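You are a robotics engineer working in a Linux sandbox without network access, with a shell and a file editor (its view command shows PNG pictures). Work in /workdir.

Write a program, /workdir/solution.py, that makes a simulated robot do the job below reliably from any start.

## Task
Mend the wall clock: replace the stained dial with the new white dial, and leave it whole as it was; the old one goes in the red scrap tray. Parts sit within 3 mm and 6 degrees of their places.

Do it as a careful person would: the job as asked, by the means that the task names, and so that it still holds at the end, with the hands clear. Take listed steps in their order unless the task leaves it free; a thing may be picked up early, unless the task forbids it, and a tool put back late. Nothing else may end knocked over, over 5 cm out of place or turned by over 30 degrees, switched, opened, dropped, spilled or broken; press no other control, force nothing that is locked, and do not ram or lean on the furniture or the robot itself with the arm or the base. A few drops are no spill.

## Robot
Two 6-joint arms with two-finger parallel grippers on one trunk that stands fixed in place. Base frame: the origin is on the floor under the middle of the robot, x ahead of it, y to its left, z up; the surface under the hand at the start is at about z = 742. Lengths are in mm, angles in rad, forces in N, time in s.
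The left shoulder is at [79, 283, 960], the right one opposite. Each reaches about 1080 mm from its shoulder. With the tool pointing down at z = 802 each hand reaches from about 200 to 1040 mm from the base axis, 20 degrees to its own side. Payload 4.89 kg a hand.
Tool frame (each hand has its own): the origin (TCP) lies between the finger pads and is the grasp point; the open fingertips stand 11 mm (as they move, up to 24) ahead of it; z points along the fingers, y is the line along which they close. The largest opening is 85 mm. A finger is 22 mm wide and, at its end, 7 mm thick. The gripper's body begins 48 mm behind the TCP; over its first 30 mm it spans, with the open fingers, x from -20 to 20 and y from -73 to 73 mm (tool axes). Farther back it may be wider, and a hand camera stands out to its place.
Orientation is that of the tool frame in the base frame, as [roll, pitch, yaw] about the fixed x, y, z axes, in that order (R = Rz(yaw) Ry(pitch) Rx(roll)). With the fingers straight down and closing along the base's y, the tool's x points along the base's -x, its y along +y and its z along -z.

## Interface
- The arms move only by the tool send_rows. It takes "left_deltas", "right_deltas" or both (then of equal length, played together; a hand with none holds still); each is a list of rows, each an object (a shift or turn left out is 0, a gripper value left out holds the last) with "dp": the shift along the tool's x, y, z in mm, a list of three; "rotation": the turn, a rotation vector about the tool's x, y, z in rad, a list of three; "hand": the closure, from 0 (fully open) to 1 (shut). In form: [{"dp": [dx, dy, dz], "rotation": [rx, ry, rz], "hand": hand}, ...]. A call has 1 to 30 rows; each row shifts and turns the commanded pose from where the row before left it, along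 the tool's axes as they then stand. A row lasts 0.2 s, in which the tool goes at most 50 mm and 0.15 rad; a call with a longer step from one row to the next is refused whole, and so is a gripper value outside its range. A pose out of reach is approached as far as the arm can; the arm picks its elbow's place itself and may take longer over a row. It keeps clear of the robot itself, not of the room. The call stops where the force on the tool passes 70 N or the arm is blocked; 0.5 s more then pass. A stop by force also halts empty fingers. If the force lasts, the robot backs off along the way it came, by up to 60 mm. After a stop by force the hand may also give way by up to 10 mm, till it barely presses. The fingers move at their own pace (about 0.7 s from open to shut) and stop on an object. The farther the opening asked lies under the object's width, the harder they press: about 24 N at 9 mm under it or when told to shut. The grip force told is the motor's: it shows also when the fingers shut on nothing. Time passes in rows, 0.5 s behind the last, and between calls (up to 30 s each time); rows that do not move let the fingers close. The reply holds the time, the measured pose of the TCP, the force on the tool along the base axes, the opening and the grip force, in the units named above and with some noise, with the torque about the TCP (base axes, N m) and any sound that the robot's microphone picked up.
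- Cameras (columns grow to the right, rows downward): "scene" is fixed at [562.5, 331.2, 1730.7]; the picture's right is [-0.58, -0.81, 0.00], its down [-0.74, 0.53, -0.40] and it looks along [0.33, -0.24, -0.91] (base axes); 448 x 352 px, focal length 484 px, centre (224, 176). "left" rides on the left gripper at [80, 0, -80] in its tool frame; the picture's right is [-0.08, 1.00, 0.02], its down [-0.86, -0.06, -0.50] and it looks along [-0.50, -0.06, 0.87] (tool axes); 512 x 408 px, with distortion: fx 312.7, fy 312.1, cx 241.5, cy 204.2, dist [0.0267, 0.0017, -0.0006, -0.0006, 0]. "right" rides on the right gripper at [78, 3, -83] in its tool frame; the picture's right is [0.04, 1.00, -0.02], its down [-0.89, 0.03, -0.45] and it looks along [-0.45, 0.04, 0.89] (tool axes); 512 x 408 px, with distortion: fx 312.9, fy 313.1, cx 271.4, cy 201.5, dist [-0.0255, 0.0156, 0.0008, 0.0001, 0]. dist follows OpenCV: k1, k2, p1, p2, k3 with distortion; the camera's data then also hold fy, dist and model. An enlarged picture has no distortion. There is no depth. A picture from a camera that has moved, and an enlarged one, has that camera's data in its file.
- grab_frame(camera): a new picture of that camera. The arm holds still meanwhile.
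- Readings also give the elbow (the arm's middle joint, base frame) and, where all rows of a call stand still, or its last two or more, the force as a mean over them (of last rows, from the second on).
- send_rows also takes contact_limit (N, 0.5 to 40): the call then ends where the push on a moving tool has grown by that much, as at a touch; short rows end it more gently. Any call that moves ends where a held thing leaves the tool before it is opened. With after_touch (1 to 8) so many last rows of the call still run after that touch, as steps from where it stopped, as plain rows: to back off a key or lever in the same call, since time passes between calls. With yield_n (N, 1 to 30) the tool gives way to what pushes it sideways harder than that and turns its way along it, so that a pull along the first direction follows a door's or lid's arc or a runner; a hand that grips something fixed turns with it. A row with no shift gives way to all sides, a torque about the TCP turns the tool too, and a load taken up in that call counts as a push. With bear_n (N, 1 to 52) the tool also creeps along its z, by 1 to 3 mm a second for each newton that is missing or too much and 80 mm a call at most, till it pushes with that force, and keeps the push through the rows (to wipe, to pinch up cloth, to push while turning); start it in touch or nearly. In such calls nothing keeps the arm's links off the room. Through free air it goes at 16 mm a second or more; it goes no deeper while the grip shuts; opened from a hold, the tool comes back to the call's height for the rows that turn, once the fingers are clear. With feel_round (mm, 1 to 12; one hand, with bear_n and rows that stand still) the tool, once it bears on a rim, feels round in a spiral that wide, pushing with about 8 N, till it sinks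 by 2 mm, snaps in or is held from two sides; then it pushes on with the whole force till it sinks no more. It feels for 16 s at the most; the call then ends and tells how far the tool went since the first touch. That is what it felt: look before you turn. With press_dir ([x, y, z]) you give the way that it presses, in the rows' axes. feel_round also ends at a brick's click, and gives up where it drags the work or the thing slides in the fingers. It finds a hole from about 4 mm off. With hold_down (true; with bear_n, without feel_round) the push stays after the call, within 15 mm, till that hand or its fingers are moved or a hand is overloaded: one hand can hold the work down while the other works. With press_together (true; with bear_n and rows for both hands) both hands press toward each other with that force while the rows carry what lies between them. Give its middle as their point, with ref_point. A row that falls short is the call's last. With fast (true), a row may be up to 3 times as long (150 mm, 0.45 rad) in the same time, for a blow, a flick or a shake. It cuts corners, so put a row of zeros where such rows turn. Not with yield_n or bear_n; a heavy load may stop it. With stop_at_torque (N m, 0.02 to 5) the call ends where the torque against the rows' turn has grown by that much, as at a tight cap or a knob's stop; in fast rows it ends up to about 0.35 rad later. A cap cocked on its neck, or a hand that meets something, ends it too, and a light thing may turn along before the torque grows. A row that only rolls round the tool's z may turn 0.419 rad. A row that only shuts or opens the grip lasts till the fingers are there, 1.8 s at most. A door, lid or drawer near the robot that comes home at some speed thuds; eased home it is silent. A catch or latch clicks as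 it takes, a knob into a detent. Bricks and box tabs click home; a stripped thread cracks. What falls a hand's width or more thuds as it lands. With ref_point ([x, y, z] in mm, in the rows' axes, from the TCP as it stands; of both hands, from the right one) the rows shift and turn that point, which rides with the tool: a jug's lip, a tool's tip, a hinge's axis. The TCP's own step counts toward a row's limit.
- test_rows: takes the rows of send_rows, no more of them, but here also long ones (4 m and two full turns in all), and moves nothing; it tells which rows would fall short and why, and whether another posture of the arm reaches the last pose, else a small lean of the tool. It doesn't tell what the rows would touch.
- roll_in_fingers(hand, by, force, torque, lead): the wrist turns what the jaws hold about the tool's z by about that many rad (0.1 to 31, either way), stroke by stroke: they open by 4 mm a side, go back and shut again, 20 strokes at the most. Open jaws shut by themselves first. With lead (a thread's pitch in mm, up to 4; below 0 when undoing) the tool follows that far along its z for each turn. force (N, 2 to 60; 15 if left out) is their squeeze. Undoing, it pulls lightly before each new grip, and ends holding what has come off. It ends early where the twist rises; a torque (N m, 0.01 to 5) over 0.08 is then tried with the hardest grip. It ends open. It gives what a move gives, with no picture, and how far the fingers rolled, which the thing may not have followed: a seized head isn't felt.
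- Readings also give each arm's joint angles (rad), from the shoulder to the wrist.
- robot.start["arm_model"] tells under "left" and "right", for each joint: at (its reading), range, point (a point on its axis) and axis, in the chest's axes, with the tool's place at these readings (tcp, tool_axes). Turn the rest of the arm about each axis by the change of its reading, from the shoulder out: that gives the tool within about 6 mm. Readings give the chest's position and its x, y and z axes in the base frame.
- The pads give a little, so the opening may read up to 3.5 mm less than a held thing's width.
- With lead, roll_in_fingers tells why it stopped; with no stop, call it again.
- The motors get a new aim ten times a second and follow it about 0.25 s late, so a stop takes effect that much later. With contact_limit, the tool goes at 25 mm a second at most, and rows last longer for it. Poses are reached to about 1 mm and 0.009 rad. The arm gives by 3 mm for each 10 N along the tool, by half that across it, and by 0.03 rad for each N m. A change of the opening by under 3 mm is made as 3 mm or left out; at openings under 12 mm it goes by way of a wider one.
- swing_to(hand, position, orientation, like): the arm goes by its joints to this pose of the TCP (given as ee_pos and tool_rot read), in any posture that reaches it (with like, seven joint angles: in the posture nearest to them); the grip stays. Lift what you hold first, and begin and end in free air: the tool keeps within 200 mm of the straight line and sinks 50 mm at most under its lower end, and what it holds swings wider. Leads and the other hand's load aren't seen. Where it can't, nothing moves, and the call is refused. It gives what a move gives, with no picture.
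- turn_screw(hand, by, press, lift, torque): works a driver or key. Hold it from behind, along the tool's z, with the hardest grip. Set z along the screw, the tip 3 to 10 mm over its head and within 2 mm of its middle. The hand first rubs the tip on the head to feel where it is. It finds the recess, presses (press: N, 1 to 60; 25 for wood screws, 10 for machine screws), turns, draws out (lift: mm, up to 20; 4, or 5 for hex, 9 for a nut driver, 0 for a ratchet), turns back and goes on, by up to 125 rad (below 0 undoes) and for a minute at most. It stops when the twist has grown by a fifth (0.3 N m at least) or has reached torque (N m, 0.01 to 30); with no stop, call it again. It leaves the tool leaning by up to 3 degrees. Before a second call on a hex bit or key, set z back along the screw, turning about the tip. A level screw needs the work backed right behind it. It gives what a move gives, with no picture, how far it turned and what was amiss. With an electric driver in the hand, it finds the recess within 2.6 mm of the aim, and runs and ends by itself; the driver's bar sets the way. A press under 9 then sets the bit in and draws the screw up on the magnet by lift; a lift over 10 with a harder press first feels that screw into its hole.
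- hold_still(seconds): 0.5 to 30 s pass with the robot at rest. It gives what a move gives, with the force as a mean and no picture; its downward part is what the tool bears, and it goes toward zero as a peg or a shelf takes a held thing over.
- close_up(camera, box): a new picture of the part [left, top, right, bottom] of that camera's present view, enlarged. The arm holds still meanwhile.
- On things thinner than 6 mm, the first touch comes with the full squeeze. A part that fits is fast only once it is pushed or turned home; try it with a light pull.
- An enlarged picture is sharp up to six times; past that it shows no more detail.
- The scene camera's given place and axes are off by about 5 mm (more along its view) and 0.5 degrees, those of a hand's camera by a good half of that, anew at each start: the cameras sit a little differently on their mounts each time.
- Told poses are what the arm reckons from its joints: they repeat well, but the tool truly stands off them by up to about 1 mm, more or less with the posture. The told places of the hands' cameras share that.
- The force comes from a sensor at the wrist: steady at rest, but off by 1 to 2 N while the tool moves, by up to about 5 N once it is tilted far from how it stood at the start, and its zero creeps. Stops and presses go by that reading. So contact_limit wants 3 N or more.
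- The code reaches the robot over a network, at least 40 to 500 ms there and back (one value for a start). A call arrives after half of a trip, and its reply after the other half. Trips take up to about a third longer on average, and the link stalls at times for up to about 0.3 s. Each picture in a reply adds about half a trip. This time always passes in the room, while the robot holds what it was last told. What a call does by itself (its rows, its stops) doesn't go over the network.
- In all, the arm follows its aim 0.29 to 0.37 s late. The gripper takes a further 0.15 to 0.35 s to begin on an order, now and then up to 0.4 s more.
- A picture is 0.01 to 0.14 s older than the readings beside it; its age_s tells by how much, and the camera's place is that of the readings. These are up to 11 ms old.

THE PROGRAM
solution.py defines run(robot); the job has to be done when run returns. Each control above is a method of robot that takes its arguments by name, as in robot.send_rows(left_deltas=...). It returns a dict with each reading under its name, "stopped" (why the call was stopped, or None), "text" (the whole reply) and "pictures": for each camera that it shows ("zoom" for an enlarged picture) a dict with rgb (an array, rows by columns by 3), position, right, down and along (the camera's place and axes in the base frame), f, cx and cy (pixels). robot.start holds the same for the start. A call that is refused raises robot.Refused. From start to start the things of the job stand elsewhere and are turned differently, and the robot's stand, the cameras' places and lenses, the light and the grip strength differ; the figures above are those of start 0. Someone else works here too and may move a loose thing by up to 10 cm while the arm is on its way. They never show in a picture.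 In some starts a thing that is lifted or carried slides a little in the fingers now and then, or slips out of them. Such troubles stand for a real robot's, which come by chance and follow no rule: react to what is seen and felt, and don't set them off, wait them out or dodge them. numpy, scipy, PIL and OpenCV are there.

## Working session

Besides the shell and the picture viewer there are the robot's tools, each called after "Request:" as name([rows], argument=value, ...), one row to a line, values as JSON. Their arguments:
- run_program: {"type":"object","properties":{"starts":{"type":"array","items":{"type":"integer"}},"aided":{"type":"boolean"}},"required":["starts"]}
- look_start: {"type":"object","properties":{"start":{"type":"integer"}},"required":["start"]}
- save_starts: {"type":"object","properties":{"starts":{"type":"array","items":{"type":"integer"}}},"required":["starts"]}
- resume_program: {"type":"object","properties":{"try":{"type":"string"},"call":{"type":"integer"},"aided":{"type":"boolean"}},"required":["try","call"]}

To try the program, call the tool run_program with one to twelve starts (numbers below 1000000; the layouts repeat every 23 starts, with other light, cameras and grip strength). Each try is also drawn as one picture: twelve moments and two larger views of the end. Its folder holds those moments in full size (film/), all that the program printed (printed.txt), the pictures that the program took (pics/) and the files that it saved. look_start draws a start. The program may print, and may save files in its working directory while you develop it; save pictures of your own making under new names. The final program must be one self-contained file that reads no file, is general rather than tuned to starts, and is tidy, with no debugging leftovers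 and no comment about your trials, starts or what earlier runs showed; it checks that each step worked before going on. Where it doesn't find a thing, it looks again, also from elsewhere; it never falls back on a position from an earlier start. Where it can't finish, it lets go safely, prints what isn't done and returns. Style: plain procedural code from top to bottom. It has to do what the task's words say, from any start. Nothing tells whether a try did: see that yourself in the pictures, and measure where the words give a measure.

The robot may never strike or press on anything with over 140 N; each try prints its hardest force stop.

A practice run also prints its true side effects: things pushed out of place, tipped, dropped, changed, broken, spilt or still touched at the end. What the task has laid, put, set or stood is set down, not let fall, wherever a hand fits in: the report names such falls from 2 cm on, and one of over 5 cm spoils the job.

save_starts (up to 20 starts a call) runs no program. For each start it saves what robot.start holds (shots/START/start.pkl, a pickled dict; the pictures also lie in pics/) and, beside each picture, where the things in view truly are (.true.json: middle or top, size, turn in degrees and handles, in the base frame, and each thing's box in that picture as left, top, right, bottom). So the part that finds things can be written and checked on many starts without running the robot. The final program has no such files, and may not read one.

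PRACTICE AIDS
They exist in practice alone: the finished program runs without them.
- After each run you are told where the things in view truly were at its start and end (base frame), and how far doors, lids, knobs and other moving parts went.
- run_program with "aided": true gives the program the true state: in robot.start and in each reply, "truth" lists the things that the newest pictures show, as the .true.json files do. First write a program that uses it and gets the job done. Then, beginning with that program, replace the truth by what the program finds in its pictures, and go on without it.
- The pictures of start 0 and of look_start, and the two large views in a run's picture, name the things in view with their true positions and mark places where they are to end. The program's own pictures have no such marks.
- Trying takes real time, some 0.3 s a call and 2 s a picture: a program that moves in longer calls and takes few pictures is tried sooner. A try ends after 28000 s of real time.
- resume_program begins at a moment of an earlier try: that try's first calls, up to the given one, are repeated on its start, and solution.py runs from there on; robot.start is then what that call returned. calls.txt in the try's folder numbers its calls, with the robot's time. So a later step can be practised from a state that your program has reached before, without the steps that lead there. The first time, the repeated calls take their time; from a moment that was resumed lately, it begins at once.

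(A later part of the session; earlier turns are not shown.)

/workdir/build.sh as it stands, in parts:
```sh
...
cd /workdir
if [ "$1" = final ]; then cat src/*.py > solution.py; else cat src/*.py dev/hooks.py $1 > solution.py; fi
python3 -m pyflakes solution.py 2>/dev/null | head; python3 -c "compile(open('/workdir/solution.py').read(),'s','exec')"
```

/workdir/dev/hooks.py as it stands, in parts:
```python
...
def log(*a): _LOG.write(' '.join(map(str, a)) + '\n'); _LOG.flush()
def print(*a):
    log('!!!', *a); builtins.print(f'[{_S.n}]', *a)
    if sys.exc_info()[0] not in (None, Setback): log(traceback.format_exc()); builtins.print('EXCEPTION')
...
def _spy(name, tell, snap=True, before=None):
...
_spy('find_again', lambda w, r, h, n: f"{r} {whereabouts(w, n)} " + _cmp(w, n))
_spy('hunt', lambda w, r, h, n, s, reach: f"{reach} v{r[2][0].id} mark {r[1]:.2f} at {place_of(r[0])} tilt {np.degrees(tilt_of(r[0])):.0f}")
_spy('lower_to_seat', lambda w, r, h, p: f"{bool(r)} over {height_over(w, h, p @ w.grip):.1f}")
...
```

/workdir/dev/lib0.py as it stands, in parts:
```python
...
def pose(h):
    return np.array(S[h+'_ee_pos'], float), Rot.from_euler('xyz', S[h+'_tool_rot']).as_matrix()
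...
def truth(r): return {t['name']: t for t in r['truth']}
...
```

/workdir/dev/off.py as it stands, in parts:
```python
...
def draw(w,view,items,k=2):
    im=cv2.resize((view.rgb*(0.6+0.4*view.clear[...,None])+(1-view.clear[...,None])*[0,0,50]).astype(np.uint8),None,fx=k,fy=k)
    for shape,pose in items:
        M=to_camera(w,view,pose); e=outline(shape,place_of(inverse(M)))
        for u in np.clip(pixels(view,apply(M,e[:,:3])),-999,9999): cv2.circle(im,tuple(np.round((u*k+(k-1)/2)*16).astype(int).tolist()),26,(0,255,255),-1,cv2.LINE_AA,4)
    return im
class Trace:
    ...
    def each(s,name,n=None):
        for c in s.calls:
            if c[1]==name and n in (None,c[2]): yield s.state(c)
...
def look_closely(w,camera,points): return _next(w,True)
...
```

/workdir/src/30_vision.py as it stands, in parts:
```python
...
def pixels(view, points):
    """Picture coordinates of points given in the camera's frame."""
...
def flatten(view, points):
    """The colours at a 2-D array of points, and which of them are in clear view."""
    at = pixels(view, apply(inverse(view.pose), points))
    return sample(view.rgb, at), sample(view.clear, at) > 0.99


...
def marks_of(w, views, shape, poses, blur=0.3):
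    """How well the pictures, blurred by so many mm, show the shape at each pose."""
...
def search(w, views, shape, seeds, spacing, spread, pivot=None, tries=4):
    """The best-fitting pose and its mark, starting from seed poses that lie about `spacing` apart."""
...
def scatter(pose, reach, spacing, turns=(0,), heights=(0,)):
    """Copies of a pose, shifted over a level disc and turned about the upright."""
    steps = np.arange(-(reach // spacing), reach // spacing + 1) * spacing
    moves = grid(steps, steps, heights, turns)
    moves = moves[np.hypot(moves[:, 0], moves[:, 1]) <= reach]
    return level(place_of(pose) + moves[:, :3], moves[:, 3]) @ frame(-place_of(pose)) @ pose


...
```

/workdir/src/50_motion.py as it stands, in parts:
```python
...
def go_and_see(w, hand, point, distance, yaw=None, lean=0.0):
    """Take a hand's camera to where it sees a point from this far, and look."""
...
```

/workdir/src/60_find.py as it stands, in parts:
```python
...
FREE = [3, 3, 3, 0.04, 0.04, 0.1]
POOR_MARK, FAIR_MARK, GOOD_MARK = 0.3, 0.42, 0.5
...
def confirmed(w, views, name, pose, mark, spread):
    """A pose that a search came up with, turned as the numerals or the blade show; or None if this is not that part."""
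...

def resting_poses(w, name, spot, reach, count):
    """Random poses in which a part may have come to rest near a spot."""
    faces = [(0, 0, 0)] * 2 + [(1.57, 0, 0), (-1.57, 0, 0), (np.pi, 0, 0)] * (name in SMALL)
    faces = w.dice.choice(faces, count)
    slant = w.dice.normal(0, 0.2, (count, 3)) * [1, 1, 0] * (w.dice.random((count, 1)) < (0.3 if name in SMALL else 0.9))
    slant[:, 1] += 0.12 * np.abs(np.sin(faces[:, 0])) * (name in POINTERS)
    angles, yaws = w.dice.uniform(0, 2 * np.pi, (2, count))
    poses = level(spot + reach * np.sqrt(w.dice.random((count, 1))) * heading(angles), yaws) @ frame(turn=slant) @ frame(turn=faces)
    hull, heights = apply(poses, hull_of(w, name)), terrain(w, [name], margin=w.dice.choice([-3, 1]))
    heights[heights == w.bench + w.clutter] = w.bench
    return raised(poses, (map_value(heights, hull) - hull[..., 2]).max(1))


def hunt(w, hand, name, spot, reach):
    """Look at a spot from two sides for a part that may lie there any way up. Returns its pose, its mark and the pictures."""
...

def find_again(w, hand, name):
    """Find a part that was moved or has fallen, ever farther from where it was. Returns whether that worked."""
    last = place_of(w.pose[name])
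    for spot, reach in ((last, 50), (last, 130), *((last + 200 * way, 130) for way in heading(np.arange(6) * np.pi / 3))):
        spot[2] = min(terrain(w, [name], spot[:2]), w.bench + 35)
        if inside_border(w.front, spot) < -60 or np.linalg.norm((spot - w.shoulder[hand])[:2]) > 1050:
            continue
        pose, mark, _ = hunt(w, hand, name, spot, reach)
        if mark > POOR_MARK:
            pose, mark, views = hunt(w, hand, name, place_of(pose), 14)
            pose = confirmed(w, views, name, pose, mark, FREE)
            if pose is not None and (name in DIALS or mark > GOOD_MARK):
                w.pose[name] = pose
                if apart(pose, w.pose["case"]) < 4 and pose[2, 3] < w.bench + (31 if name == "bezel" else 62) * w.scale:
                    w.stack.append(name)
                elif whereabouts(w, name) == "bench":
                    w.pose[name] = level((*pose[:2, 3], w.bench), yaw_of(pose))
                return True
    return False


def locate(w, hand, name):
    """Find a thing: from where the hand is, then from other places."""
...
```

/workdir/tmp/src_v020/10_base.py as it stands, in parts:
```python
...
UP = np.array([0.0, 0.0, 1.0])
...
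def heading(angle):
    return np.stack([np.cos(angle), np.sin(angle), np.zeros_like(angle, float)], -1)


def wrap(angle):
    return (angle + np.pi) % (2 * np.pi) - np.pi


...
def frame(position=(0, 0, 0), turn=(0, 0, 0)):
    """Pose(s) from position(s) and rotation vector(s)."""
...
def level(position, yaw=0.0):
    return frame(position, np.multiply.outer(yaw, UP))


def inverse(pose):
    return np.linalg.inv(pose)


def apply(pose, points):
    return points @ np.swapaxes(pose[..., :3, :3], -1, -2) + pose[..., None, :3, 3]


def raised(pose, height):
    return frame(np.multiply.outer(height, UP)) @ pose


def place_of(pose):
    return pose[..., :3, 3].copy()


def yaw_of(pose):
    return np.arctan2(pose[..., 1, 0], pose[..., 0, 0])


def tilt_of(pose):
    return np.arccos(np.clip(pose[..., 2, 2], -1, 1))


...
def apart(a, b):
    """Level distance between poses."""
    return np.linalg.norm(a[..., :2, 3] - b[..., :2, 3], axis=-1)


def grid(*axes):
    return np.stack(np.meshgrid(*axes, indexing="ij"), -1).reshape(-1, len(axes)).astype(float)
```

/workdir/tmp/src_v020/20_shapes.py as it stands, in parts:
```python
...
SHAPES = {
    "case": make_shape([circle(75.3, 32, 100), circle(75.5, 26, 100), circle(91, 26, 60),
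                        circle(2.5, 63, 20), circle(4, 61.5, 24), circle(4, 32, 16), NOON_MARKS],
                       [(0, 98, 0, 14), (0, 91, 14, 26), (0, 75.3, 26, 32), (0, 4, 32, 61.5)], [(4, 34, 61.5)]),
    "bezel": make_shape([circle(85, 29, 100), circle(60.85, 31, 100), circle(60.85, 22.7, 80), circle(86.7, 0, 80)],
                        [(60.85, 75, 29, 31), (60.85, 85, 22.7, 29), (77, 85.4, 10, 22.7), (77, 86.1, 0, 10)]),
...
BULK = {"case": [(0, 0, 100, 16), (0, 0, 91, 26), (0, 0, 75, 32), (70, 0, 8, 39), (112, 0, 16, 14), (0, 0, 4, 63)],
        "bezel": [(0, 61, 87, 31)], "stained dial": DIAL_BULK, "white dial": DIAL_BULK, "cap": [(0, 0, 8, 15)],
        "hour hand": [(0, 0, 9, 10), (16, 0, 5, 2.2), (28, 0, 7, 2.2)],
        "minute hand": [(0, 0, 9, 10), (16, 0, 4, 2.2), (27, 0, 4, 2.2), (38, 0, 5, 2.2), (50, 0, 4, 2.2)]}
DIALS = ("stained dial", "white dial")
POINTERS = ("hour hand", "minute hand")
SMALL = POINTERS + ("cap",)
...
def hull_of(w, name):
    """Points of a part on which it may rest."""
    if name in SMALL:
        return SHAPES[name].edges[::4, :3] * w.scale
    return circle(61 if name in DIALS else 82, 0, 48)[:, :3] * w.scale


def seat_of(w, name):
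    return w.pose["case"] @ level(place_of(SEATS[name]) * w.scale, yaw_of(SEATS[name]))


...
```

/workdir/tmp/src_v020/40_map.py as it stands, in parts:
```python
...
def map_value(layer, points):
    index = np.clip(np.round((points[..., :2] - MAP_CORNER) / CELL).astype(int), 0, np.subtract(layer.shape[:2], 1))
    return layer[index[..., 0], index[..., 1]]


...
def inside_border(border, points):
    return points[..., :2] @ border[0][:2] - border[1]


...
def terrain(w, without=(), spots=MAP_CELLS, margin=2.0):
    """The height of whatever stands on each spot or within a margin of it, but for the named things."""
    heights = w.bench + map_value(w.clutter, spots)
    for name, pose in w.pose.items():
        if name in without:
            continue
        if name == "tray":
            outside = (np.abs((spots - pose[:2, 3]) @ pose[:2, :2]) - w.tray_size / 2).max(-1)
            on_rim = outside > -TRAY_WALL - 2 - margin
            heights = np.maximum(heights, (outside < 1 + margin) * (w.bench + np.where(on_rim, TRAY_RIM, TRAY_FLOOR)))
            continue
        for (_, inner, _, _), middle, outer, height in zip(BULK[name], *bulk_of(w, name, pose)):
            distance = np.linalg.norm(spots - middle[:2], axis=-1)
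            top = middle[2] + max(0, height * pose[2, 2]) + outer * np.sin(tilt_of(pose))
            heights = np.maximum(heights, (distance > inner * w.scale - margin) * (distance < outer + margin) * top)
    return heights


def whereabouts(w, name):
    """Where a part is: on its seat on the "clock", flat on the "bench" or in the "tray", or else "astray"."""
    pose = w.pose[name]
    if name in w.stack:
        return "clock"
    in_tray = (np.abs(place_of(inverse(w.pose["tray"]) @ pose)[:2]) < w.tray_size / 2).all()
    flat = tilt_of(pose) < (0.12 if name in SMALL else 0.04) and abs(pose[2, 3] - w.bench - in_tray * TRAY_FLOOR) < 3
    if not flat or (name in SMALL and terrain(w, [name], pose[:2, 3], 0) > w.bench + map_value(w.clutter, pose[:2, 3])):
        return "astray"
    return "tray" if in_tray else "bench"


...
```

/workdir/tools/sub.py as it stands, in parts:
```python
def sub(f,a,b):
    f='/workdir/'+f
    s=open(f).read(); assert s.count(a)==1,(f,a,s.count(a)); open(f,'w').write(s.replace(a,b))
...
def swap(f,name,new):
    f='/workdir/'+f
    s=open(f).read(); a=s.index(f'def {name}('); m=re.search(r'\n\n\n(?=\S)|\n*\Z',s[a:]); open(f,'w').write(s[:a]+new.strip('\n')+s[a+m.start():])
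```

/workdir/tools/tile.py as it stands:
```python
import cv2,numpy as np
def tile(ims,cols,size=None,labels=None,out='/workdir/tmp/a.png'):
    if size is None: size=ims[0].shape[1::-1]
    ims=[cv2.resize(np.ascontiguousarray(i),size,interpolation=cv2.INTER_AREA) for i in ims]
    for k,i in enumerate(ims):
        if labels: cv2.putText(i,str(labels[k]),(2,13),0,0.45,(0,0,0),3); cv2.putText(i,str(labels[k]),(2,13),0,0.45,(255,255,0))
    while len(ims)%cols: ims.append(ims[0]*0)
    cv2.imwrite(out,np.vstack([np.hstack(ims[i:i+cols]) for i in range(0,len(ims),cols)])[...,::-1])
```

View /workdir/tmp/a.png

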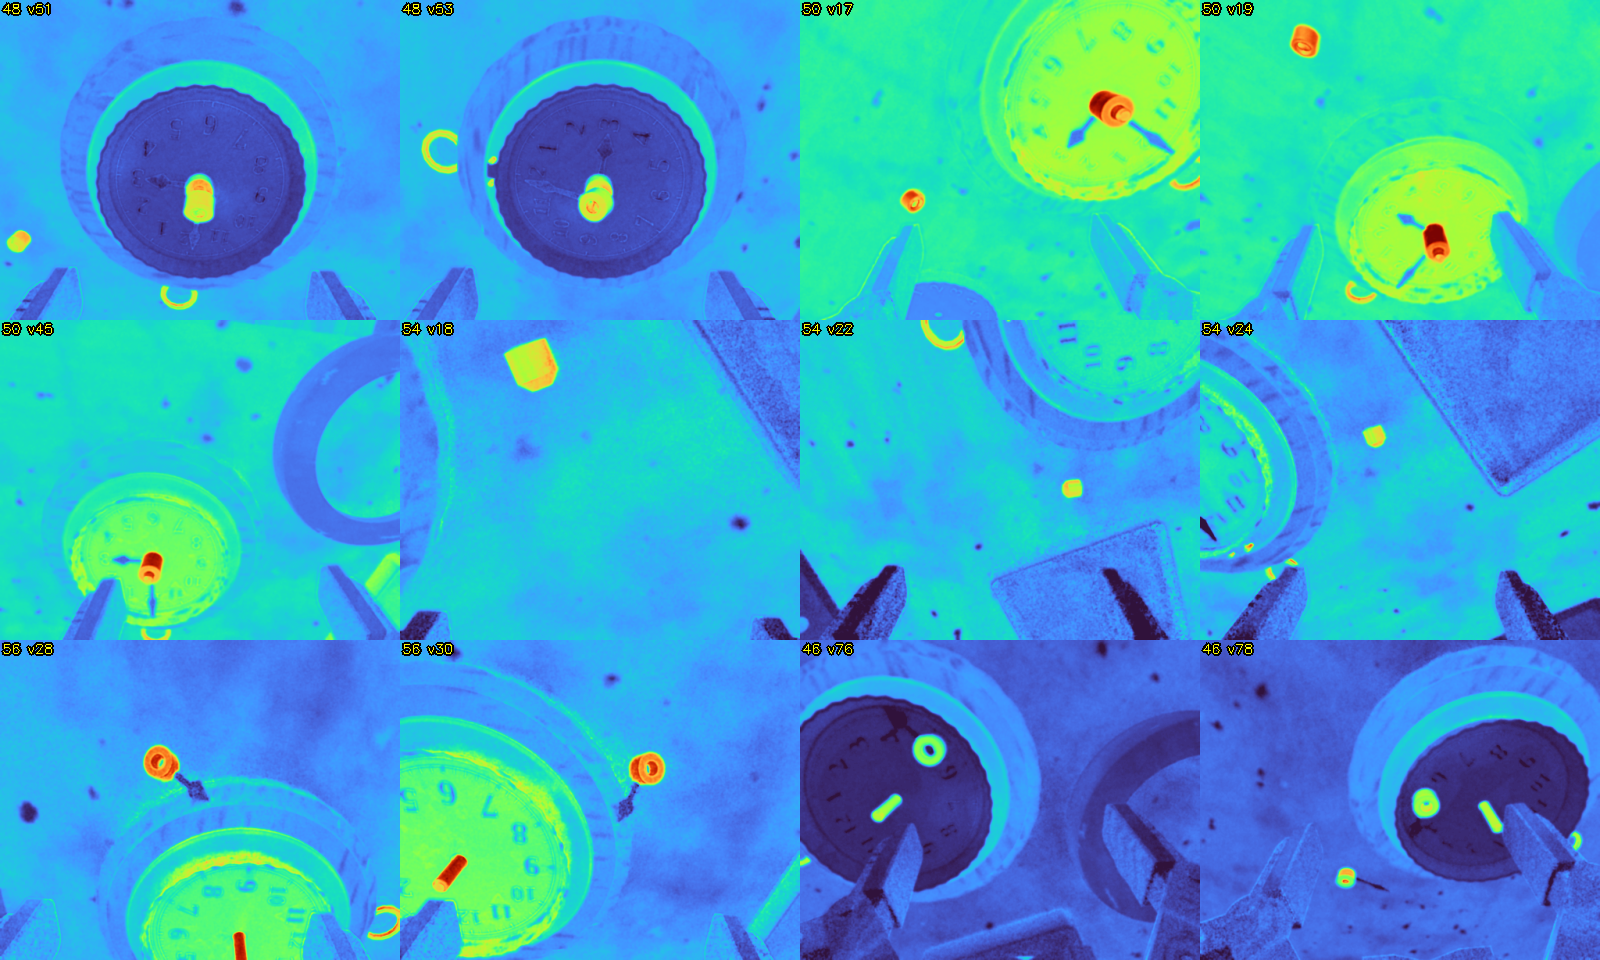

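```bash
cd /workdir; cd dev; cat > b1.py <<'E'
from off import *
def brass_lumps(w, views, spot, reach):
    steps = np.arange(-reach - 21, reach + 22, 1.5)
    points = grid(w.bench + np.arange(4, 82, 2), spot[1] + steps, spot[0] + steps)[:, ::-1]
    merits = []
    for view in views:
        colours, seen = flatten(view, points.reshape(-1, len(steps), 3))
        _, green, blue = np.moveaxis(cv2.GaussianBlur(colours, (0, 0), 0.7), 2, 0)
        yellow = ndimage.grey_closing((green - blue) / (green + 6), 7)
        lump = cv2.GaussianBlur(ndimage.white_tophat(yellow, 21), (0, 0), 3)
        merits.append(np.where(seen, lump, np.nan).ravel())
    merit = np.nan_to_num(np.fmin.reduce(merits) * np.isfinite(merits).mean(0))
    near = (merit > 0.06) & (np.linalg.norm((points - spot)[:, :2], axis=1) < reach)
    points, merit, lumps = points[near], merit[near], []
    while len(points) and len(lumps)<6:
        lumps.append((points[merit.argmax()],merit.max()))
        others = np.linalg.norm(points - lumps[-1][0], axis=1) > 18
        points, merit = points[others], merit[others]
    return lumps
if __name__=='__main__':
  for r in '46 47 48 49 50 52 54 56'.split():
    T=Trace('021_start'+r); k=0
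    for w,hand,name,spot,reach in T.each('hunt'):
        if name not in SMALL: continue
        views=[look_closely(w,hand,0) for _ in range(2)]
        t=[v.truth[name] for v in views if name in v.truth]
        if not t: continue
        c=np.array(t[0]['centre'])
        if np.linalg.norm((c-spot)[:2])>reach+20: continue
        k+=1
        if k>9: break
        t0=time.time(); L=brass_lumps(w,views,spot,reach+25)
        def tag(p):
            if np.linalg.norm(p-c)<(6 if name=='cap' else 17 if name[0]=='h' else 27): return 'TRUE'
            if np.linalg.norm((p-place_of(w.pose['case']))[:2])<12: return 'post'
            for o in SMALL:
                if o!=name and np.linalg.norm(p-place_of(w.pose[o]))<14: return 'other'
            if np.linalg.norm(p-apply(w.pose['case'],np.array([[112*w.scale,0,12]]))[0])<22: return 'loop'
            return 'x'
        print(r,w.n,name[:3],reach,t[0]['tilt'],f'{time.time()-t0:.1f}s',' '.join(f'{tag(p)}:{m:.2f}@{p[2]-w.bench:.0f}' for p,m in L))
E
python3 b1.py
```

```text
46 102 min 14 0 0.1s TRUE:0.35@4 x:0.24@22 x:0.11@74 x:0.08@60
46 118 hou 50 0 0.2s post:0.14@32 post:0.13@52 post:0.09@14
46 124 hou 14 0 0.1s TRUE:0.15@34 post:0.14@52 post:0.10@16 x:0.07@80
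46 245 hou 50 0 0.1s TRUE:0.30@36 x:0.27@54 x:0.22@18 post:0.18@48 post:0.14@30 post:0.14@66
46 261 hou 50 0 0.1s TRUE:0.31@42 x:0.26@24 x:0.24@58 post:0.19@52 post:0.15@34 x:0.15@6
46 276 hou 50 0 0.1s TRUE:0.31@38 x:0.28@54 x:0.27@22 post:0.19@48 x:0.19@6 post:0.15@66
46 322 hou 130 0 0.6s TRUE:0.32@40 x:0.28@56 x:0.27@26 x:0.26@24 post:0.19@50 x:0.17@44
46 328 hou 14 0 0.1s TRUE:0.29@40 x:0.24@58 x:0.23@22 x:0.13@4 x:0.12@60 x:0.12@42
47 77 cap 50 0 0.1s TRUE:0.32@6 x:0.23@24 x:0.13@52 x:0.13@64 x:0.12@76 x:0.08@80
47 83 cap 14 0 0.0s TRUE:0.32@8 x:0.17@26 x:0.16@74 x:0.16@76 x:0.14@22 x:0.12@48
48 197 min 50 26 0.2s TRUE:0.40@52 post:0.37@34 post:0.33@70 post:0.26@16 TRUE:0.12@44 x:0.10@26
48 213 min 50 26 0.1s TRUE:0.38@42 TRUE:0.38@60 post:0.21@24 loop:0.11@28 loop:0.09@12 post:0.09@76
48 226 min 130 26 0.7s TRUE:0.41@42 TRUE:0.38@60 post:0.20@24 x:0.18@50 TRUE:0.16@52 loop:0.13@12
49 113 hou 50 20 0.1s TRUE:0.15@36 TRUE:0.14@54 x:0.12@18 x:0.10@78 x:0.09@4 post:0.09@40
49 119 hou 14 20 0.1s TRUE:0.20@40 x:0.16@22 TRUE:0.15@58 post:0.12@40 x:0.09@4 post:0.09@58
49 319 cap 50 0 0.1s TRUE:0.38@6 x:0.24@24 x:0.09@72 x:0.08@50 x:0.07@54 x:0.07@80
49 325 cap 14 0 0.0s TRUE:0.37@6 x:0.23@24 x:0.17@70 x:0.16@70 x:0.14@46 x:0.13@48
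52 90 cap 50 0 0.1s TRUE:0.19@4 x:0.14@22 x:0.13@78 x:0.13@46 x:0.13@76 x:0.13@60
52 96 cap 14 0 0.0s x:0.24@72 x:0.20@72 x:0.19@80 TRUE:0.18@4 x:0.16@18 x:0.16@68
52 120 min 14 0 0.1s TRUE:0.06@12
52 138 hou 50 0 0.1s other:0.22@4 TRUE:0.20@4 other:0.19@4 x:0.16@22 x:0.15@22 x:0.13@22
52 144 hou 14 0 0.0s TRUE:0.19@6 x:0.14@24 x:0.11@74 x:0.11@54 x:0.09@80 x:0.08@66
52 200 hou 50 0 0.1s TRUE:0.20@4 other:0.19@4 other:0.19@4 x:0.16@22 x:0.15@22 x:0.14@22
52 206 hou 14 0 0.0s TRUE:0.18@6 x:0.14@24 x:0.11@64 x:0.11@78 x:0.09@50 x:0.09@80
52 247 min 50 180 0.1s x:0.18@68 TRUE:0.15@8 x:0.12@28 x:0.12@50 x:0.11@80 x:0.07@76
52 254 min 14 180 0.1s TRUE:0.17@4 x:0.13@22 x:0.08@80
54 80 cap 50 88 0.1s TRUE:0.26@4 x:0.20@22 x:0.08@58 x:0.08@50 x:0.07@76 x:0.06@76
54 87 cap 130 88 0.6s TRUE:0.25@4 x:0.19@22 loop:0.12@10 loop:0.10@16 x:0.09@32 x:0.08@56
54 135 cap 130 88 0.5s TRUE:0.26@4 post:0.24@40 post:0.22@58 post:0.22@22 x:0.21@20 post:0.13@76
54 215 cap 130 88 0.5s TRUE:0.27@4 x:0.17@22 x:0.13@76 x:0.12@80 x:0.11@54 x:0.10@56
54 221 cap 14 88 0.0s TRUE:0.25@6 x:0.18@24 x:0.12@62 x:0.10@60 x:0.09@80 x:0.09@80
54 228 cap 130 88 0.5s post:0.41@34 post:0.32@48 TRUE:0.26@6 x:0.22@20 x:0.20@22 x:0.18@68
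54 404 cap 130 88 0.5s post:0.36@32 post:0.34@50 TRUE:0.25@4 post:0.24@16 x:0.22@20 post:0.21@68
56 119 hou 50 33 0.1s TRUE:0.42@4 TRUE:0.35@22 x:0.17@40 post:0.16@54 x:0.09@80 x:0.08@70
56 134 hou 50 33 0.1s TRUE:0.38@10 x:0.26@28 x:0.12@78 x:0.10@80 x:0.09@64 x:0.08@46
56 150 hou 50 33 0.1s TRUE:0.40@8 x:0.30@26 x:0.14@74 x:0.13@70 x:0.12@78 x:0.12@42
56 239 hou 50 33 0.1s TRUE:0.40@10 x:0.27@28 post:0.19@46 post:0.12@64 x:0.11@80 x:0.10@46
56 254 hou 50 33 0.1s TRUE:0.42@8 TRUE:0.30@26 post:0.18@44 post:0.14@26 x:0.11@44 post:0.11@60
56 260 hou 14 33 0.0s TRUE:0.38@6 TRUE:0.32@24 x:0.18@46 x:0.15@78 x:0.15@78 x:0.14@60
56 270 hou 50 33 0.1s TRUE:0.39@4 TRUE:0.33@22 x:0.13@40 x:0.10@58 x:0.10@80 TRUE:0.07@14
56 285 hou 50 33 0.1s TRUE:0.39@4 TRUE:0.34@22 post:0.18@46 x:0.16@40 post:0.11@62 x:0.08@80
56 301 hou 50 33 0.1s TRUE:0.39@4 TRUE:0.32@22 x:0.16@78 x:0.14@38 x:0.13@62 x:0.11@80
```

```bash
cd /workdir/dev; cat > m1.py <<'E'
from off import *
import os,re
for d in sorted(os.listdir('/workdir/runs')):
    if not os.path.exists(f'/workdir/runs/{d}/trace.pkl') or d<'015': continue
    T=Trace(d); last={}
    picks=[(c[2],c[4][0]) for c in T.calls if c[1]=='pick_up']
    for i,r in T.views.items():
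        for n,t in r[6].items():
            c=np.array(t['centre'])
            if n in last and np.linalg.norm((c-last[n][1])[:2])>12:
                a,b=last[n][0],r[2]
                cur=[p for k,p in picks if k<=a][-1:]+[p for k,p in picks if a<k<=b]
                if n not in cur or abs(c[2]-last[n][1][2])<1.5 and c[2]<775: print(d,n,a,b,(c-last[n][1]).round(),t['yaw']-last[n][2],cur)
            last[n]=(r[2],c,t['yaw'])
E
python3 m1.py
```

```text
015_start0 bezel 20 39 [-167.  156.   19.] 0.0 []
015_start0 cap 47 67 [-155.  -71.  -14.] 1.0 []
015_start0 minute hand 78 86 [-130. -143.   -2.] 0.0 []
015_start0 hour hand 96 105 [-178. -205.    9.] -1.0 []
015_start0 stained dial 115 123 [ 60. 275.  12.] 38.0 []
015_start0 white dial 139 143 [ 95. 132. 109.] -227.0 []
015_start0 white dial 143 145 [-124.   94.  -41.] 34.0 []
015_start0 hour hand 157 165 [178. 204.  90.] 0.0 []
015_start0 minute hand 178 185 [132. 143.  91.] 1.0 []
015_start0 cap 198 205 [155.  72.  92.] 0.0 []
015_start0 bezel 222 231 [ 167. -157.   90.] 0.0 []
015_start10 bezel 21 39 [  75. -197.   20.] 0.0 []
015_start10 cap 47 71 [ 97. 128.  -9.] -3.0 []
015_start10 minute hand 82 91 [170.  79.   3.] 0.0 []
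015_start10 hour hand 101 110 [-105.  151.   11.] 1.0 []
015_start10 stained dial 120 129 [ 15. 312.  17.] 27.0 []
015_start10 white dial 145 148 [-268.  102.   64.] -112.0 []
015_start10 white dial 148 150 [19. 80.  0.] 0.0 []
015_start10 white dial 150 158 [  15. -356.  -41.] 1.0 []Traceback (most recent call last):
  File "/workdir/dev/m1.py", line 14, in <module>
    last[n]=(r[2],c,t['yaw'])
                    ~^^^^^^^
KeyError: 'yaw'
```

```bash
cd /workdir/dev; cat > m1.py <<'E'
from off import *
import os,re
for d in sorted(os.listdir('/workdir/runs')):
    if not os.path.exists(f'/workdir/runs/{d}/trace.pkl') or d<'014': continue
    T=Trace(d); last={}
    L=open(f'/workdir/runs/{d}/log.txt').read()
    picks=[(int(m[2]),m[0]+'>'+m[1]) for m in re.findall(r'===== (.*?) -> (\w+).*?call (\d+)',L)]
    for i,r in T.views.items():
        for n,t in r[6].items():
            c=np.array(t['centre'])
            if n in last and np.linalg.norm((c-last[n][1])[:2])>12:
                a,b=last[n][0],r[2]
                cur=[p for k,p in picks if k<=a][-1:]+[p for k,p in picks if a<k<=b]
                if abs(c[2]-last[n][1][2])<1.5 and (t['foot_top_z'][0]<755): print(d,n,a,b,(c-last[n][1]).round(),t.get('yaw',0)-last[n][2],cur)
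            last[n]=(r[2],c,t.get('yaw',0))
E
python3 m1.py
```

```text
015_start2 leaflet 22 40 [-136. -716.    0.] 0.0 ['bezel>bench']
015_start2 leaflet 46 48 [136. 716.   0.] 0.0 ['cap>bench']
015_start5 bezel 225 234 [-34. -75.   0.] -1.0 ['bezel>clock']
020_start24 hour hand 141 154 [  3. -49.   0.] -218.0 ['stained dial>tray']
020_start25 bezel 22 48 [  42. -111.   -1.] -1.0 ['bezel>bench']
020_start25 white dial 22 48 [-18. -18.   0.] 0.0 ['bezel>bench']
020_start25 leaflet 60 67 [-136. -716.    0.] 0.0 ['bezel>bench']
020_start25 leaflet 73 75 [136. 716.   0.] 0.0 ['cap>bench']
020_start25 hour hand 259 270 [ 88. 149.   0.] -7.0 ['hour hand>clock']
020_start25 bezel 362 375 [-32. 105.   0.] 0.0 ['bezel>clock']
020_start28 bezel 20 44 [ -27. -109.    0.] 2.0 ['bezel>bench']
020_start34 bezel 309 320 [-10.   8.   0.] 26.0 ['bezel>clock']
021_start46 white dial 161 169 [55.  0.  0.] 0.0 ['white dial>clock', 'white dial>clock']
021_start48 leaflet 21 42 [-136. -716.    0.] 0.0 ['bezel>bench']
021_start48 leaflet 48 50 [136. 716.   0.] 0.0 ['cap>bench']
021_start49 cap 304 315 [18. 13.  0.] 0.0 ['cap>clock']
021_start52 minute hand 232 243 [31. 13.  0.] 184.0 ['minute hand>clock']
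021_start52 cap 327 335 [-48.  85.   0.] -1.0 ['cap>clock', 'cap>clock']
```

```bash
cd /workdir; cat > /tmp/e.py <<'E'
import sys; sys.path.insert(0,'tools')
from sub import *
sub('src/40_map.py','heights = w.bench + map_value(w.clutter, spots)\n','heights = w.bench + map_value(w.clutter, spots) * ("clutter" not in without)\n')
sub('src/40_map.py','terrain(w, [name], pose[:2, 3], 0) > w.bench + map_value(w.clutter, pose[:2, 3])):','terrain(w, [name, "clutter"], pose[:2, 3], 0) > w.bench):')
swap('src/60_find.py','resting_poses','''def middle_of(w, name, pose):
    return place_of(pose @ frame(BULK[name][0][3] / 2 * w.scale * UP))


def brass_points(w, views, name, spot, reach):
    """The points near a spot that may be a small part's middle, as all views show a lump of brass there; and how clearly."""
    steps = np.arange(-reach - 21, reach + 22, 1.5)
    points = grid(w.bench + np.arange(4, 82, 2), spot[1] + steps, spot[0] + steps)[:, ::-1]
    merit = np.inf
    for view in views:
        colours, seen = flatten(view, points.reshape(-1, len(steps), 3))
        _, green, blue = np.moveaxis(cv2.GaussianBlur(colours, (0, 0), 0.7), 2, 0)
        yellow = ndimage.grey_closing((green - blue) / (green + 6), 7)
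        merit = np.minimum(merit, cv2.GaussianBlur(ndimage.white_tophat(yellow, 21) * seen, (0, 0), 3).ravel())
    points, merit = points[merit > 0.09], merit[merit > 0.09]
    good = (np.linalg.norm((points - spot)[:, :2], axis=1) < reach) & (points[:, 2] < terrain(w, [name], points[:, :2], 10) + 16)
    for other in set(SMALL) - {name, *w.stack}:
        good &= np.linalg.norm((points - middle_of(w, other, w.pose[other]))[:, :2], axis=1) > 14
    return points[good], merit[good]


def tumbled_poses(w, views, name, spot, reach, count):
    """Random poses of a small part, any way up, whose middles lie where the views show brass."""
    points, merit = brass_points(w, views, name, spot, reach)
    weights = np.r_[merit, 0.01] ** 8
    middles = w.dice.choice(np.vstack([points, spot]), count, p=weights / weights.sum())
    turns = w.dice.normal(size=(count, 4))
    turns[::8, :2] = 0
    return frame(middles, Rotation.from_quat(turns).as_rotvec()) @ frame(-middle_of(w, name, np.eye(4)))


def leaning_poses(w, name, spot, reach, count):
    """Random poses in which a dial or the bezel may have come to rest near a spot."""
    slant = w.dice.normal(0, 0.2, (count, 3)) * [1, 1, 0] * (w.dice.random((count, 1)) < 0.9)
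    poses = frame(spot + reach * np.sqrt(w.dice.random((count, 1))) * heading(w.dice.uniform(0, 2 * np.pi, count)), slant)
    hull, heights = apply(poses, hull_of(w, name)), terrain(w, [name, "clutter"], margin=w.dice.choice([-3, 1]))
    return raised(poses, (map_value(heights, hull) - hull[..., 2]).max(1))


def look_from_two_sides(w, hand, name, spot, reach):
    region = spot + (reach + np.abs(hull_of(w, name)).max()) * heading(np.arange(0, 6.28, 0.5))
    yaw = np.arctan2(*(w.shoulder[hand] - spot)[1::-1]) + w.dice.uniform(-0.5, 0.5)
    views = []
    for turn in sorted((-0.9, 0.9), key=lambda each: abs(wrap(yaw + each - yaw_of(w.aim[hand])))):
        go_and_see(w, hand, spot, 130 + 0.4 * np.ptp(region[:, 0]), yaw + turn, -0.2 * (name in SMALL and reach < 50))
        views.append(look_closely(w, hand, region))
    return views


def on_lookalike(w, name, poses):
    """Which of a part's poses put it where a similar part is known to be."""
    others = [other for kind in (SMALL, DIALS) for other in kind if name in kind and other != name]
    gaps = [np.linalg.norm(middle_of(w, name, poses) - middle_of(w, other, w.pose[other]), axis=-1) for other in others]
    return np.min([np.full(poses.shape[:-2], np.inf), *gaps], axis=0) < 8
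''')
swap('src/60_find.py','hunt','''def hunt(w, views, name, spot, reach):
    """The best-fitting pose and its mark for a part that may lie anyhow near a spot, or be back on its seat."""
    seeds = [scatter(seat_of(w, name), 0, 1, np.arange(0, 6.28, 0.1))]
    for _ in range(4 + reach // 8):
        if name in SMALL:
            poses = tumbled_poses(w, views, name, spot, reach, 20000)
        else:
            poses = leaning_poses(w, name, spot, reach, 20000)
        poses = poses[~on_lookalike(w, name, poses)]
        seeds.append(poses[np.argsort(-marks_of(w, views, SHAPES[name], poses, 1.5))[:200]])
    spread = [1.5, 1.5, 1.5, 0.15, 0.15, 0.15 * (name in POINTERS)] if name in SMALL else FREE[:5] + [0]
    return search(w, views, SHAPES[name], np.vstack(seeds), 2.5, spread, tries=16)


def likely_spots(w, hand, name, spot, reach):
    """The places near a spot that deserve a closer look for a part, the likeliest first."""
    views = look_from_two_sides(w, hand, name, spot, reach)
    if name not in SMALL:
        pose, mark = hunt(w, views, name, spot, reach)
        return [place_of(pose)] if mark > POOR_MARK else []
    points, merit = brass_points(w, views, name, spot, reach)
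    at_post = apart(frame(points), w.pose["case"]) < 14
    spots = []
    for point in points[np.argsort(at_post - merit)]:
        if all(np.linalg.norm((point - other)[:2]) > 16 for other in spots):
            spots.append(point)
    return spots
''')
swap('src/60_find.py','find_again','''def find_again(w, hand, name):
    """Find a part that was moved or has fallen, ever farther from where it was. Returns whether that worked."""
    last = place_of(w.pose[name])
    regions = [(last, 50)] * (name not in SMALL) + [(last, 130)] + [(last + 180 * way, 130) for way in heading(np.arange(6) * np.pi / 3)]
    for middle, reach in regions:
        middle[2] = min(terrain(w, [name], middle[:2]), w.bench + 35)
        if inside_border(w.front, middle) < -60 or np.linalg.norm((middle - w.shoulder[hand])[:2]) > 1050:
            continue
        for spot in likely_spots(w, hand, name, middle, reach):
            views = look_from_two_sides(w, hand, name, spot, 14)
            pose, mark = hunt(w, views, name, spot, 14)
            pose = confirmed(w, views, name, pose, mark, FREE)
            if pose is None or (name not in DIALS and (mark < GOOD_MARK or on_lookalike(w, name, pose))):
                continue
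            w.pose[name] = pose
            if apart(pose, w.pose["case"]) < 4 and pose[2, 3] < w.bench + (31 if name == "bezel" else 62) * w.scale:
                w.stack.append(name)
            elif whereabouts(w, name) == "bench":
                w.pose[name] = level((*pose[:2, 3], w.bench), yaw_of(pose))
            return True
    return False
''')
sub('dev/hooks.py','''_spy('hunt', lambda w, r, h, n, s, reach: f"{reach} v{r[2][0].id} mark''','''_spy('likely_spots', lambda w, r, h, n, s, reach: f"{reach} {np.round(r).tolist()}")
_spy('hunt', lambda w, r, v, n, s, reach: f"{reach} v{v[0].id} mark''')
E
python3 /tmp/e.py; cd dev; cat > b2.py <<'E'
from off import *
ims=[];lab=[]
def look_from_two_sides(w,*a): return w.views
for r,ns in (('46',(102,118,245)),('47',(77,)),('48',(197,213)),('49',(113,119)),('50',(76,)),('52',(247,254)),('54',(80,221)),('56',(119,260))):
    T=Trace('021_start'+r); k=0
    for w,hand,name,spot,reach in T.each('hunt'):
        w.views=views=[look_closely(w,hand,0) for _ in range(2)]
        if w.n not in ns: continue
        t=[v.truth[name] for v in views if name in v.truth][0]
        spots=likely_spots(w,hand,name,spot,reach+25)
        print(r,w.n,name,t['centre'],t['tilt'])
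        for s in spots:
            t0=time.time(); pose,mark=hunt(w,views,name,s,14); c=confirmed(w,views,name,pose,mark,FREE)
            print('    ',s,f'mark {mark:.2f} tilt {np.degrees(tilt_of(pose)):.0f} conf {c is not None} look {on_lookalike(w,name,pose)} {time.time()-t0:.1f}s post {apart(pose,w.pose["case"]):.0f}')
            if mark>.45:
              for v in views:
                im=draw(w,v,[(SHAPES[name],pose if c is None else c)]); P=apply(inverse(v.pose),place_of(pose)[None]); u=(pixels(v,P)[0]*2).astype(int); h=int(2*v.fx/P[0,2]*(20 if name=='cap' else 45))
                im=np.pad(im,((h,h),(h,h),(0,0)))[u[1]:u[1]+2*h,u[0]:u[0]+2*h]; ims.append(cv2.resize(im,(220,220),interpolation=cv2.INTER_AREA)); lab.append(f'{r} {w.n} {mark:.2f}')
tile(ims,8,(220,220),lab)
E
python3 b2.py
```

```text
Traceback (most recent call last):
  File "/workdir/dev/b2.py", line 10, in <module>
    spots=likely_spots(w,hand,name,spot,reach+25)
  File "/workdir/src/60_find.py", line 308, in likely_spots
    views = look_from_two_sides(w, hand, name, spot, reach)
  File "/workdir/src/60_find.py", line 280, in look_from_two_sides
    go_and_see(w, hand, spot, 130 + 0.4 * np.ptp(region[:, 0]), yaw + turn, -0.2 * (name in SMALL and reach < 50))
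    ~~~~~~~~~~^^^^^^^^^^^^^^^^^^^^^^^^^^^^^^^^^^^^^^^^^^^^^^^^^^^^^^^^^^^^^^^^^^^^^^^^^^^^^^^^^^^^^^^^^^^^^^^^^^^^
  File "/workdir/src/50_motion.py", line 177, in go_and_see
    travel(w, hand, tools[costs.argmin()], 85)
    ~~~~~~^^^^^^^^^^^^^^^^^^^^^^^^^^^^^^^^^^^^
  File "/workdir/src/50_motion.py", line 164, in travel
    move(w, hand, way, 24 if w.held else 40, gap)
    ~~~~^^^^^^^^^^^^^^^^^^^^^^^^^^^^^^^^^^^^^^^^^
  File "/workdir/src/50_motion.py", line 100, in move
    stopped = follow(w, hand, poses, step, gap, **limits)
  File "/workdir/src/50_motion.py", line 90, in follow
    if send(w, hand, rows[first:first + 29] + [{}], **limits):
       ~~~~^^^^^^^^^^^^^^^^^^^^^^^^^^^^^^^^^^^^^^^^^^^^^^^^^^
  File "/workdir/src/50_motion.py", line 69, in send
    w.now = w.robot.send_rows(**{hand + "_deltas": rows}, **limits)
            ^^^^^^^
AttributeError: 'types.SimpleNamespace' object has no attribute 'robot'
```

View /workdir/tmp/a.png

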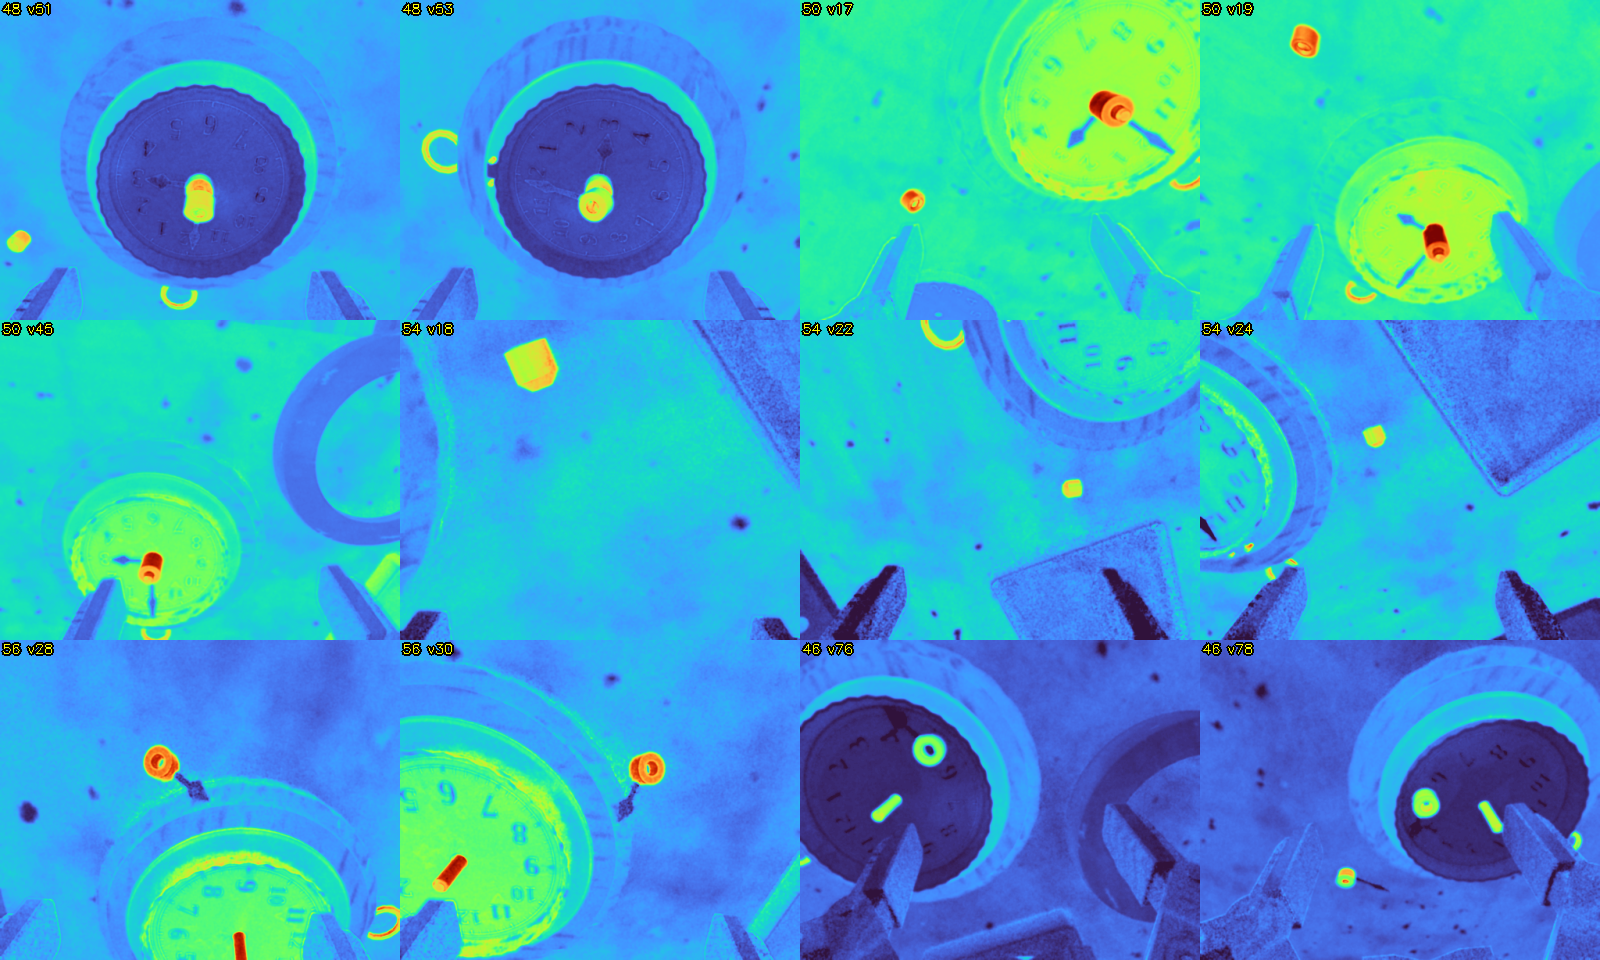

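```bash
cd /workdir/dev; sed -i 's/^def look_from_two_sides(w,\*a): return w.views/import off; off.look_from_two_sides=lambda w,*a: w.views/' b2.py; python3 b2.py
```

```text
46 102 minute hand [813.0, -108.0, 747.0] 0
     [ 788.61 -104.87  746.97] mark 0.87 tilt 0 conf True look False 2.8s post 163
46 118 hour hand [853.0, 31.0, 784.0] 0
     [856.91  46.32 774.97] mark 0.60 tilt 0 conf True look False 2.7s post 0
46 245 hour hand [811.0, 18.0, 784.0] 0
     [809.71  31.17 778.97] mark 0.79 tilt 1 conf True look False 2.6s post 45
     [791.71  94.17 780.97] mark 0.54 tilt 87 conf True look False 2.4s post 69
     [779.71  73.17 806.97] mark 0.54 tilt 87 conf True look False 2.4s post 80
     [803.71 106.17 780.97] mark 0.54 tilt 93 conf True look False 2.4s post 79
     [775.21  56.67 806.97] mark 0.61 tilt 97 conf True look False 2.4s post 68
     [775.21  89.67 784.97] mark 0.55 tilt 87 conf True look False 2.4s post 80
     [775.21  40.17 806.97] mark 0.58 tilt 97 conf True look False 2.3s post 69
     [820.21 107.67 800.97] mark 0.53 tilt 104 conf True look False 2.4s post 82
     [854.71  44.67 790.97] mark 0.35 tilt 90 conf False look False 2.4s post 5
47 77 cap [806.0, 60.0, 749.0] 0
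     [806.81  59.56 746.79] mark 0.80 tilt 0 conf True look False 2.0s post 134
48 197 minute hand [842.0, -50.0, 798.0] 26
     [831.56 -38.74 782.81] mark 0.85 tilt 27 conf True look False 2.6s post 1
     [830.06 -58.24 802.81] mark 0.85 tilt 27 conf True look False 2.5s post 1
     [816.56 -44.74 790.81] mark 0.85 tilt 27 conf True look False 2.5s post 1
48 213 minute hand [842.0, -50.0, 798.0] 26
     [822.16 -33.27 790.81] mark 0.82 tilt 26 conf True look False 2.5s post 1
     [834.16 -51.27 796.81] mark 0.82 tilt 26 conf True look False 2.4s post 1
     [921.16 -57.27 774.81] mark 0.53 tilt 54 conf True look False 2.5s post 107
     [817.66 -49.77 790.81] mark 0.82 tilt 26 conf True look False 2.4s post 1
49 113 hour hand [825.0, 101.0, 776.0] 20
     [830.68 108.49 766.27] mark 0.80 tilt 20 conf True look False 2.7s post 36
49 119 hour hand [825.0, 101.0, 776.0] 20
     [829.96 111.68 770.27] mark 0.77 tilt 20 conf True look False 2.7s post 36
     [850.96 140.18 770.27] mark 0.30 tilt 90 conf False look False 2.5s post 8
52 247 minute hand [812.0, -10.0, 736.0] 180
     [790.47 -10.46 738.64] mark 0.91 tilt 179 conf True look False 2.7s post 133
     [790.47 112.54 790.64] mark 0.44 tilt 124 conf False look True 2.5s post 3
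52 254 minute hand [812.0, -10.0, 736.0] 180
     [789.73 -10.35 734.64] mark 0.87 tilt 179 conf True look False 2.9s post 134
54 80 cap [848.0, 306.0, 743.0] 88
     [847.36 307.19 738.54] mark 0.49 tilt 114 conf True look False 2.6s post 151
54 221 cap [848.0, 306.0, 743.0] 88
     [847.7  307.86 740.54] mark 0.52 tilt 158 conf True look False 2.4s post 143
56 119 hour hand [655.0, 336.0, 753.0] 33
     [644.39 336.3  741.83] mark 0.74 tilt 33 conf True look False 2.7s post 111
     [713.39 259.8  791.83] mark 0.39 tilt 89 conf False look False 2.6s post 11
56 260 hour hand [655.0, 336.0, 753.0] 33
     [643.85 336.48 743.83] mark 0.80 tilt 33 conf True look False 2.9s post 111
     [670.85 289.98 783.83] mark 0.61 tilt 65 conf True look False 2.7s post 68
     [682.85 301.98 787.83] mark 0.52 tilt 124 conf True look False 2.8s post 58
     [657.35 280.98 781.83] mark 0.68 tilt 73 conf True look False 2.9s post 73
```

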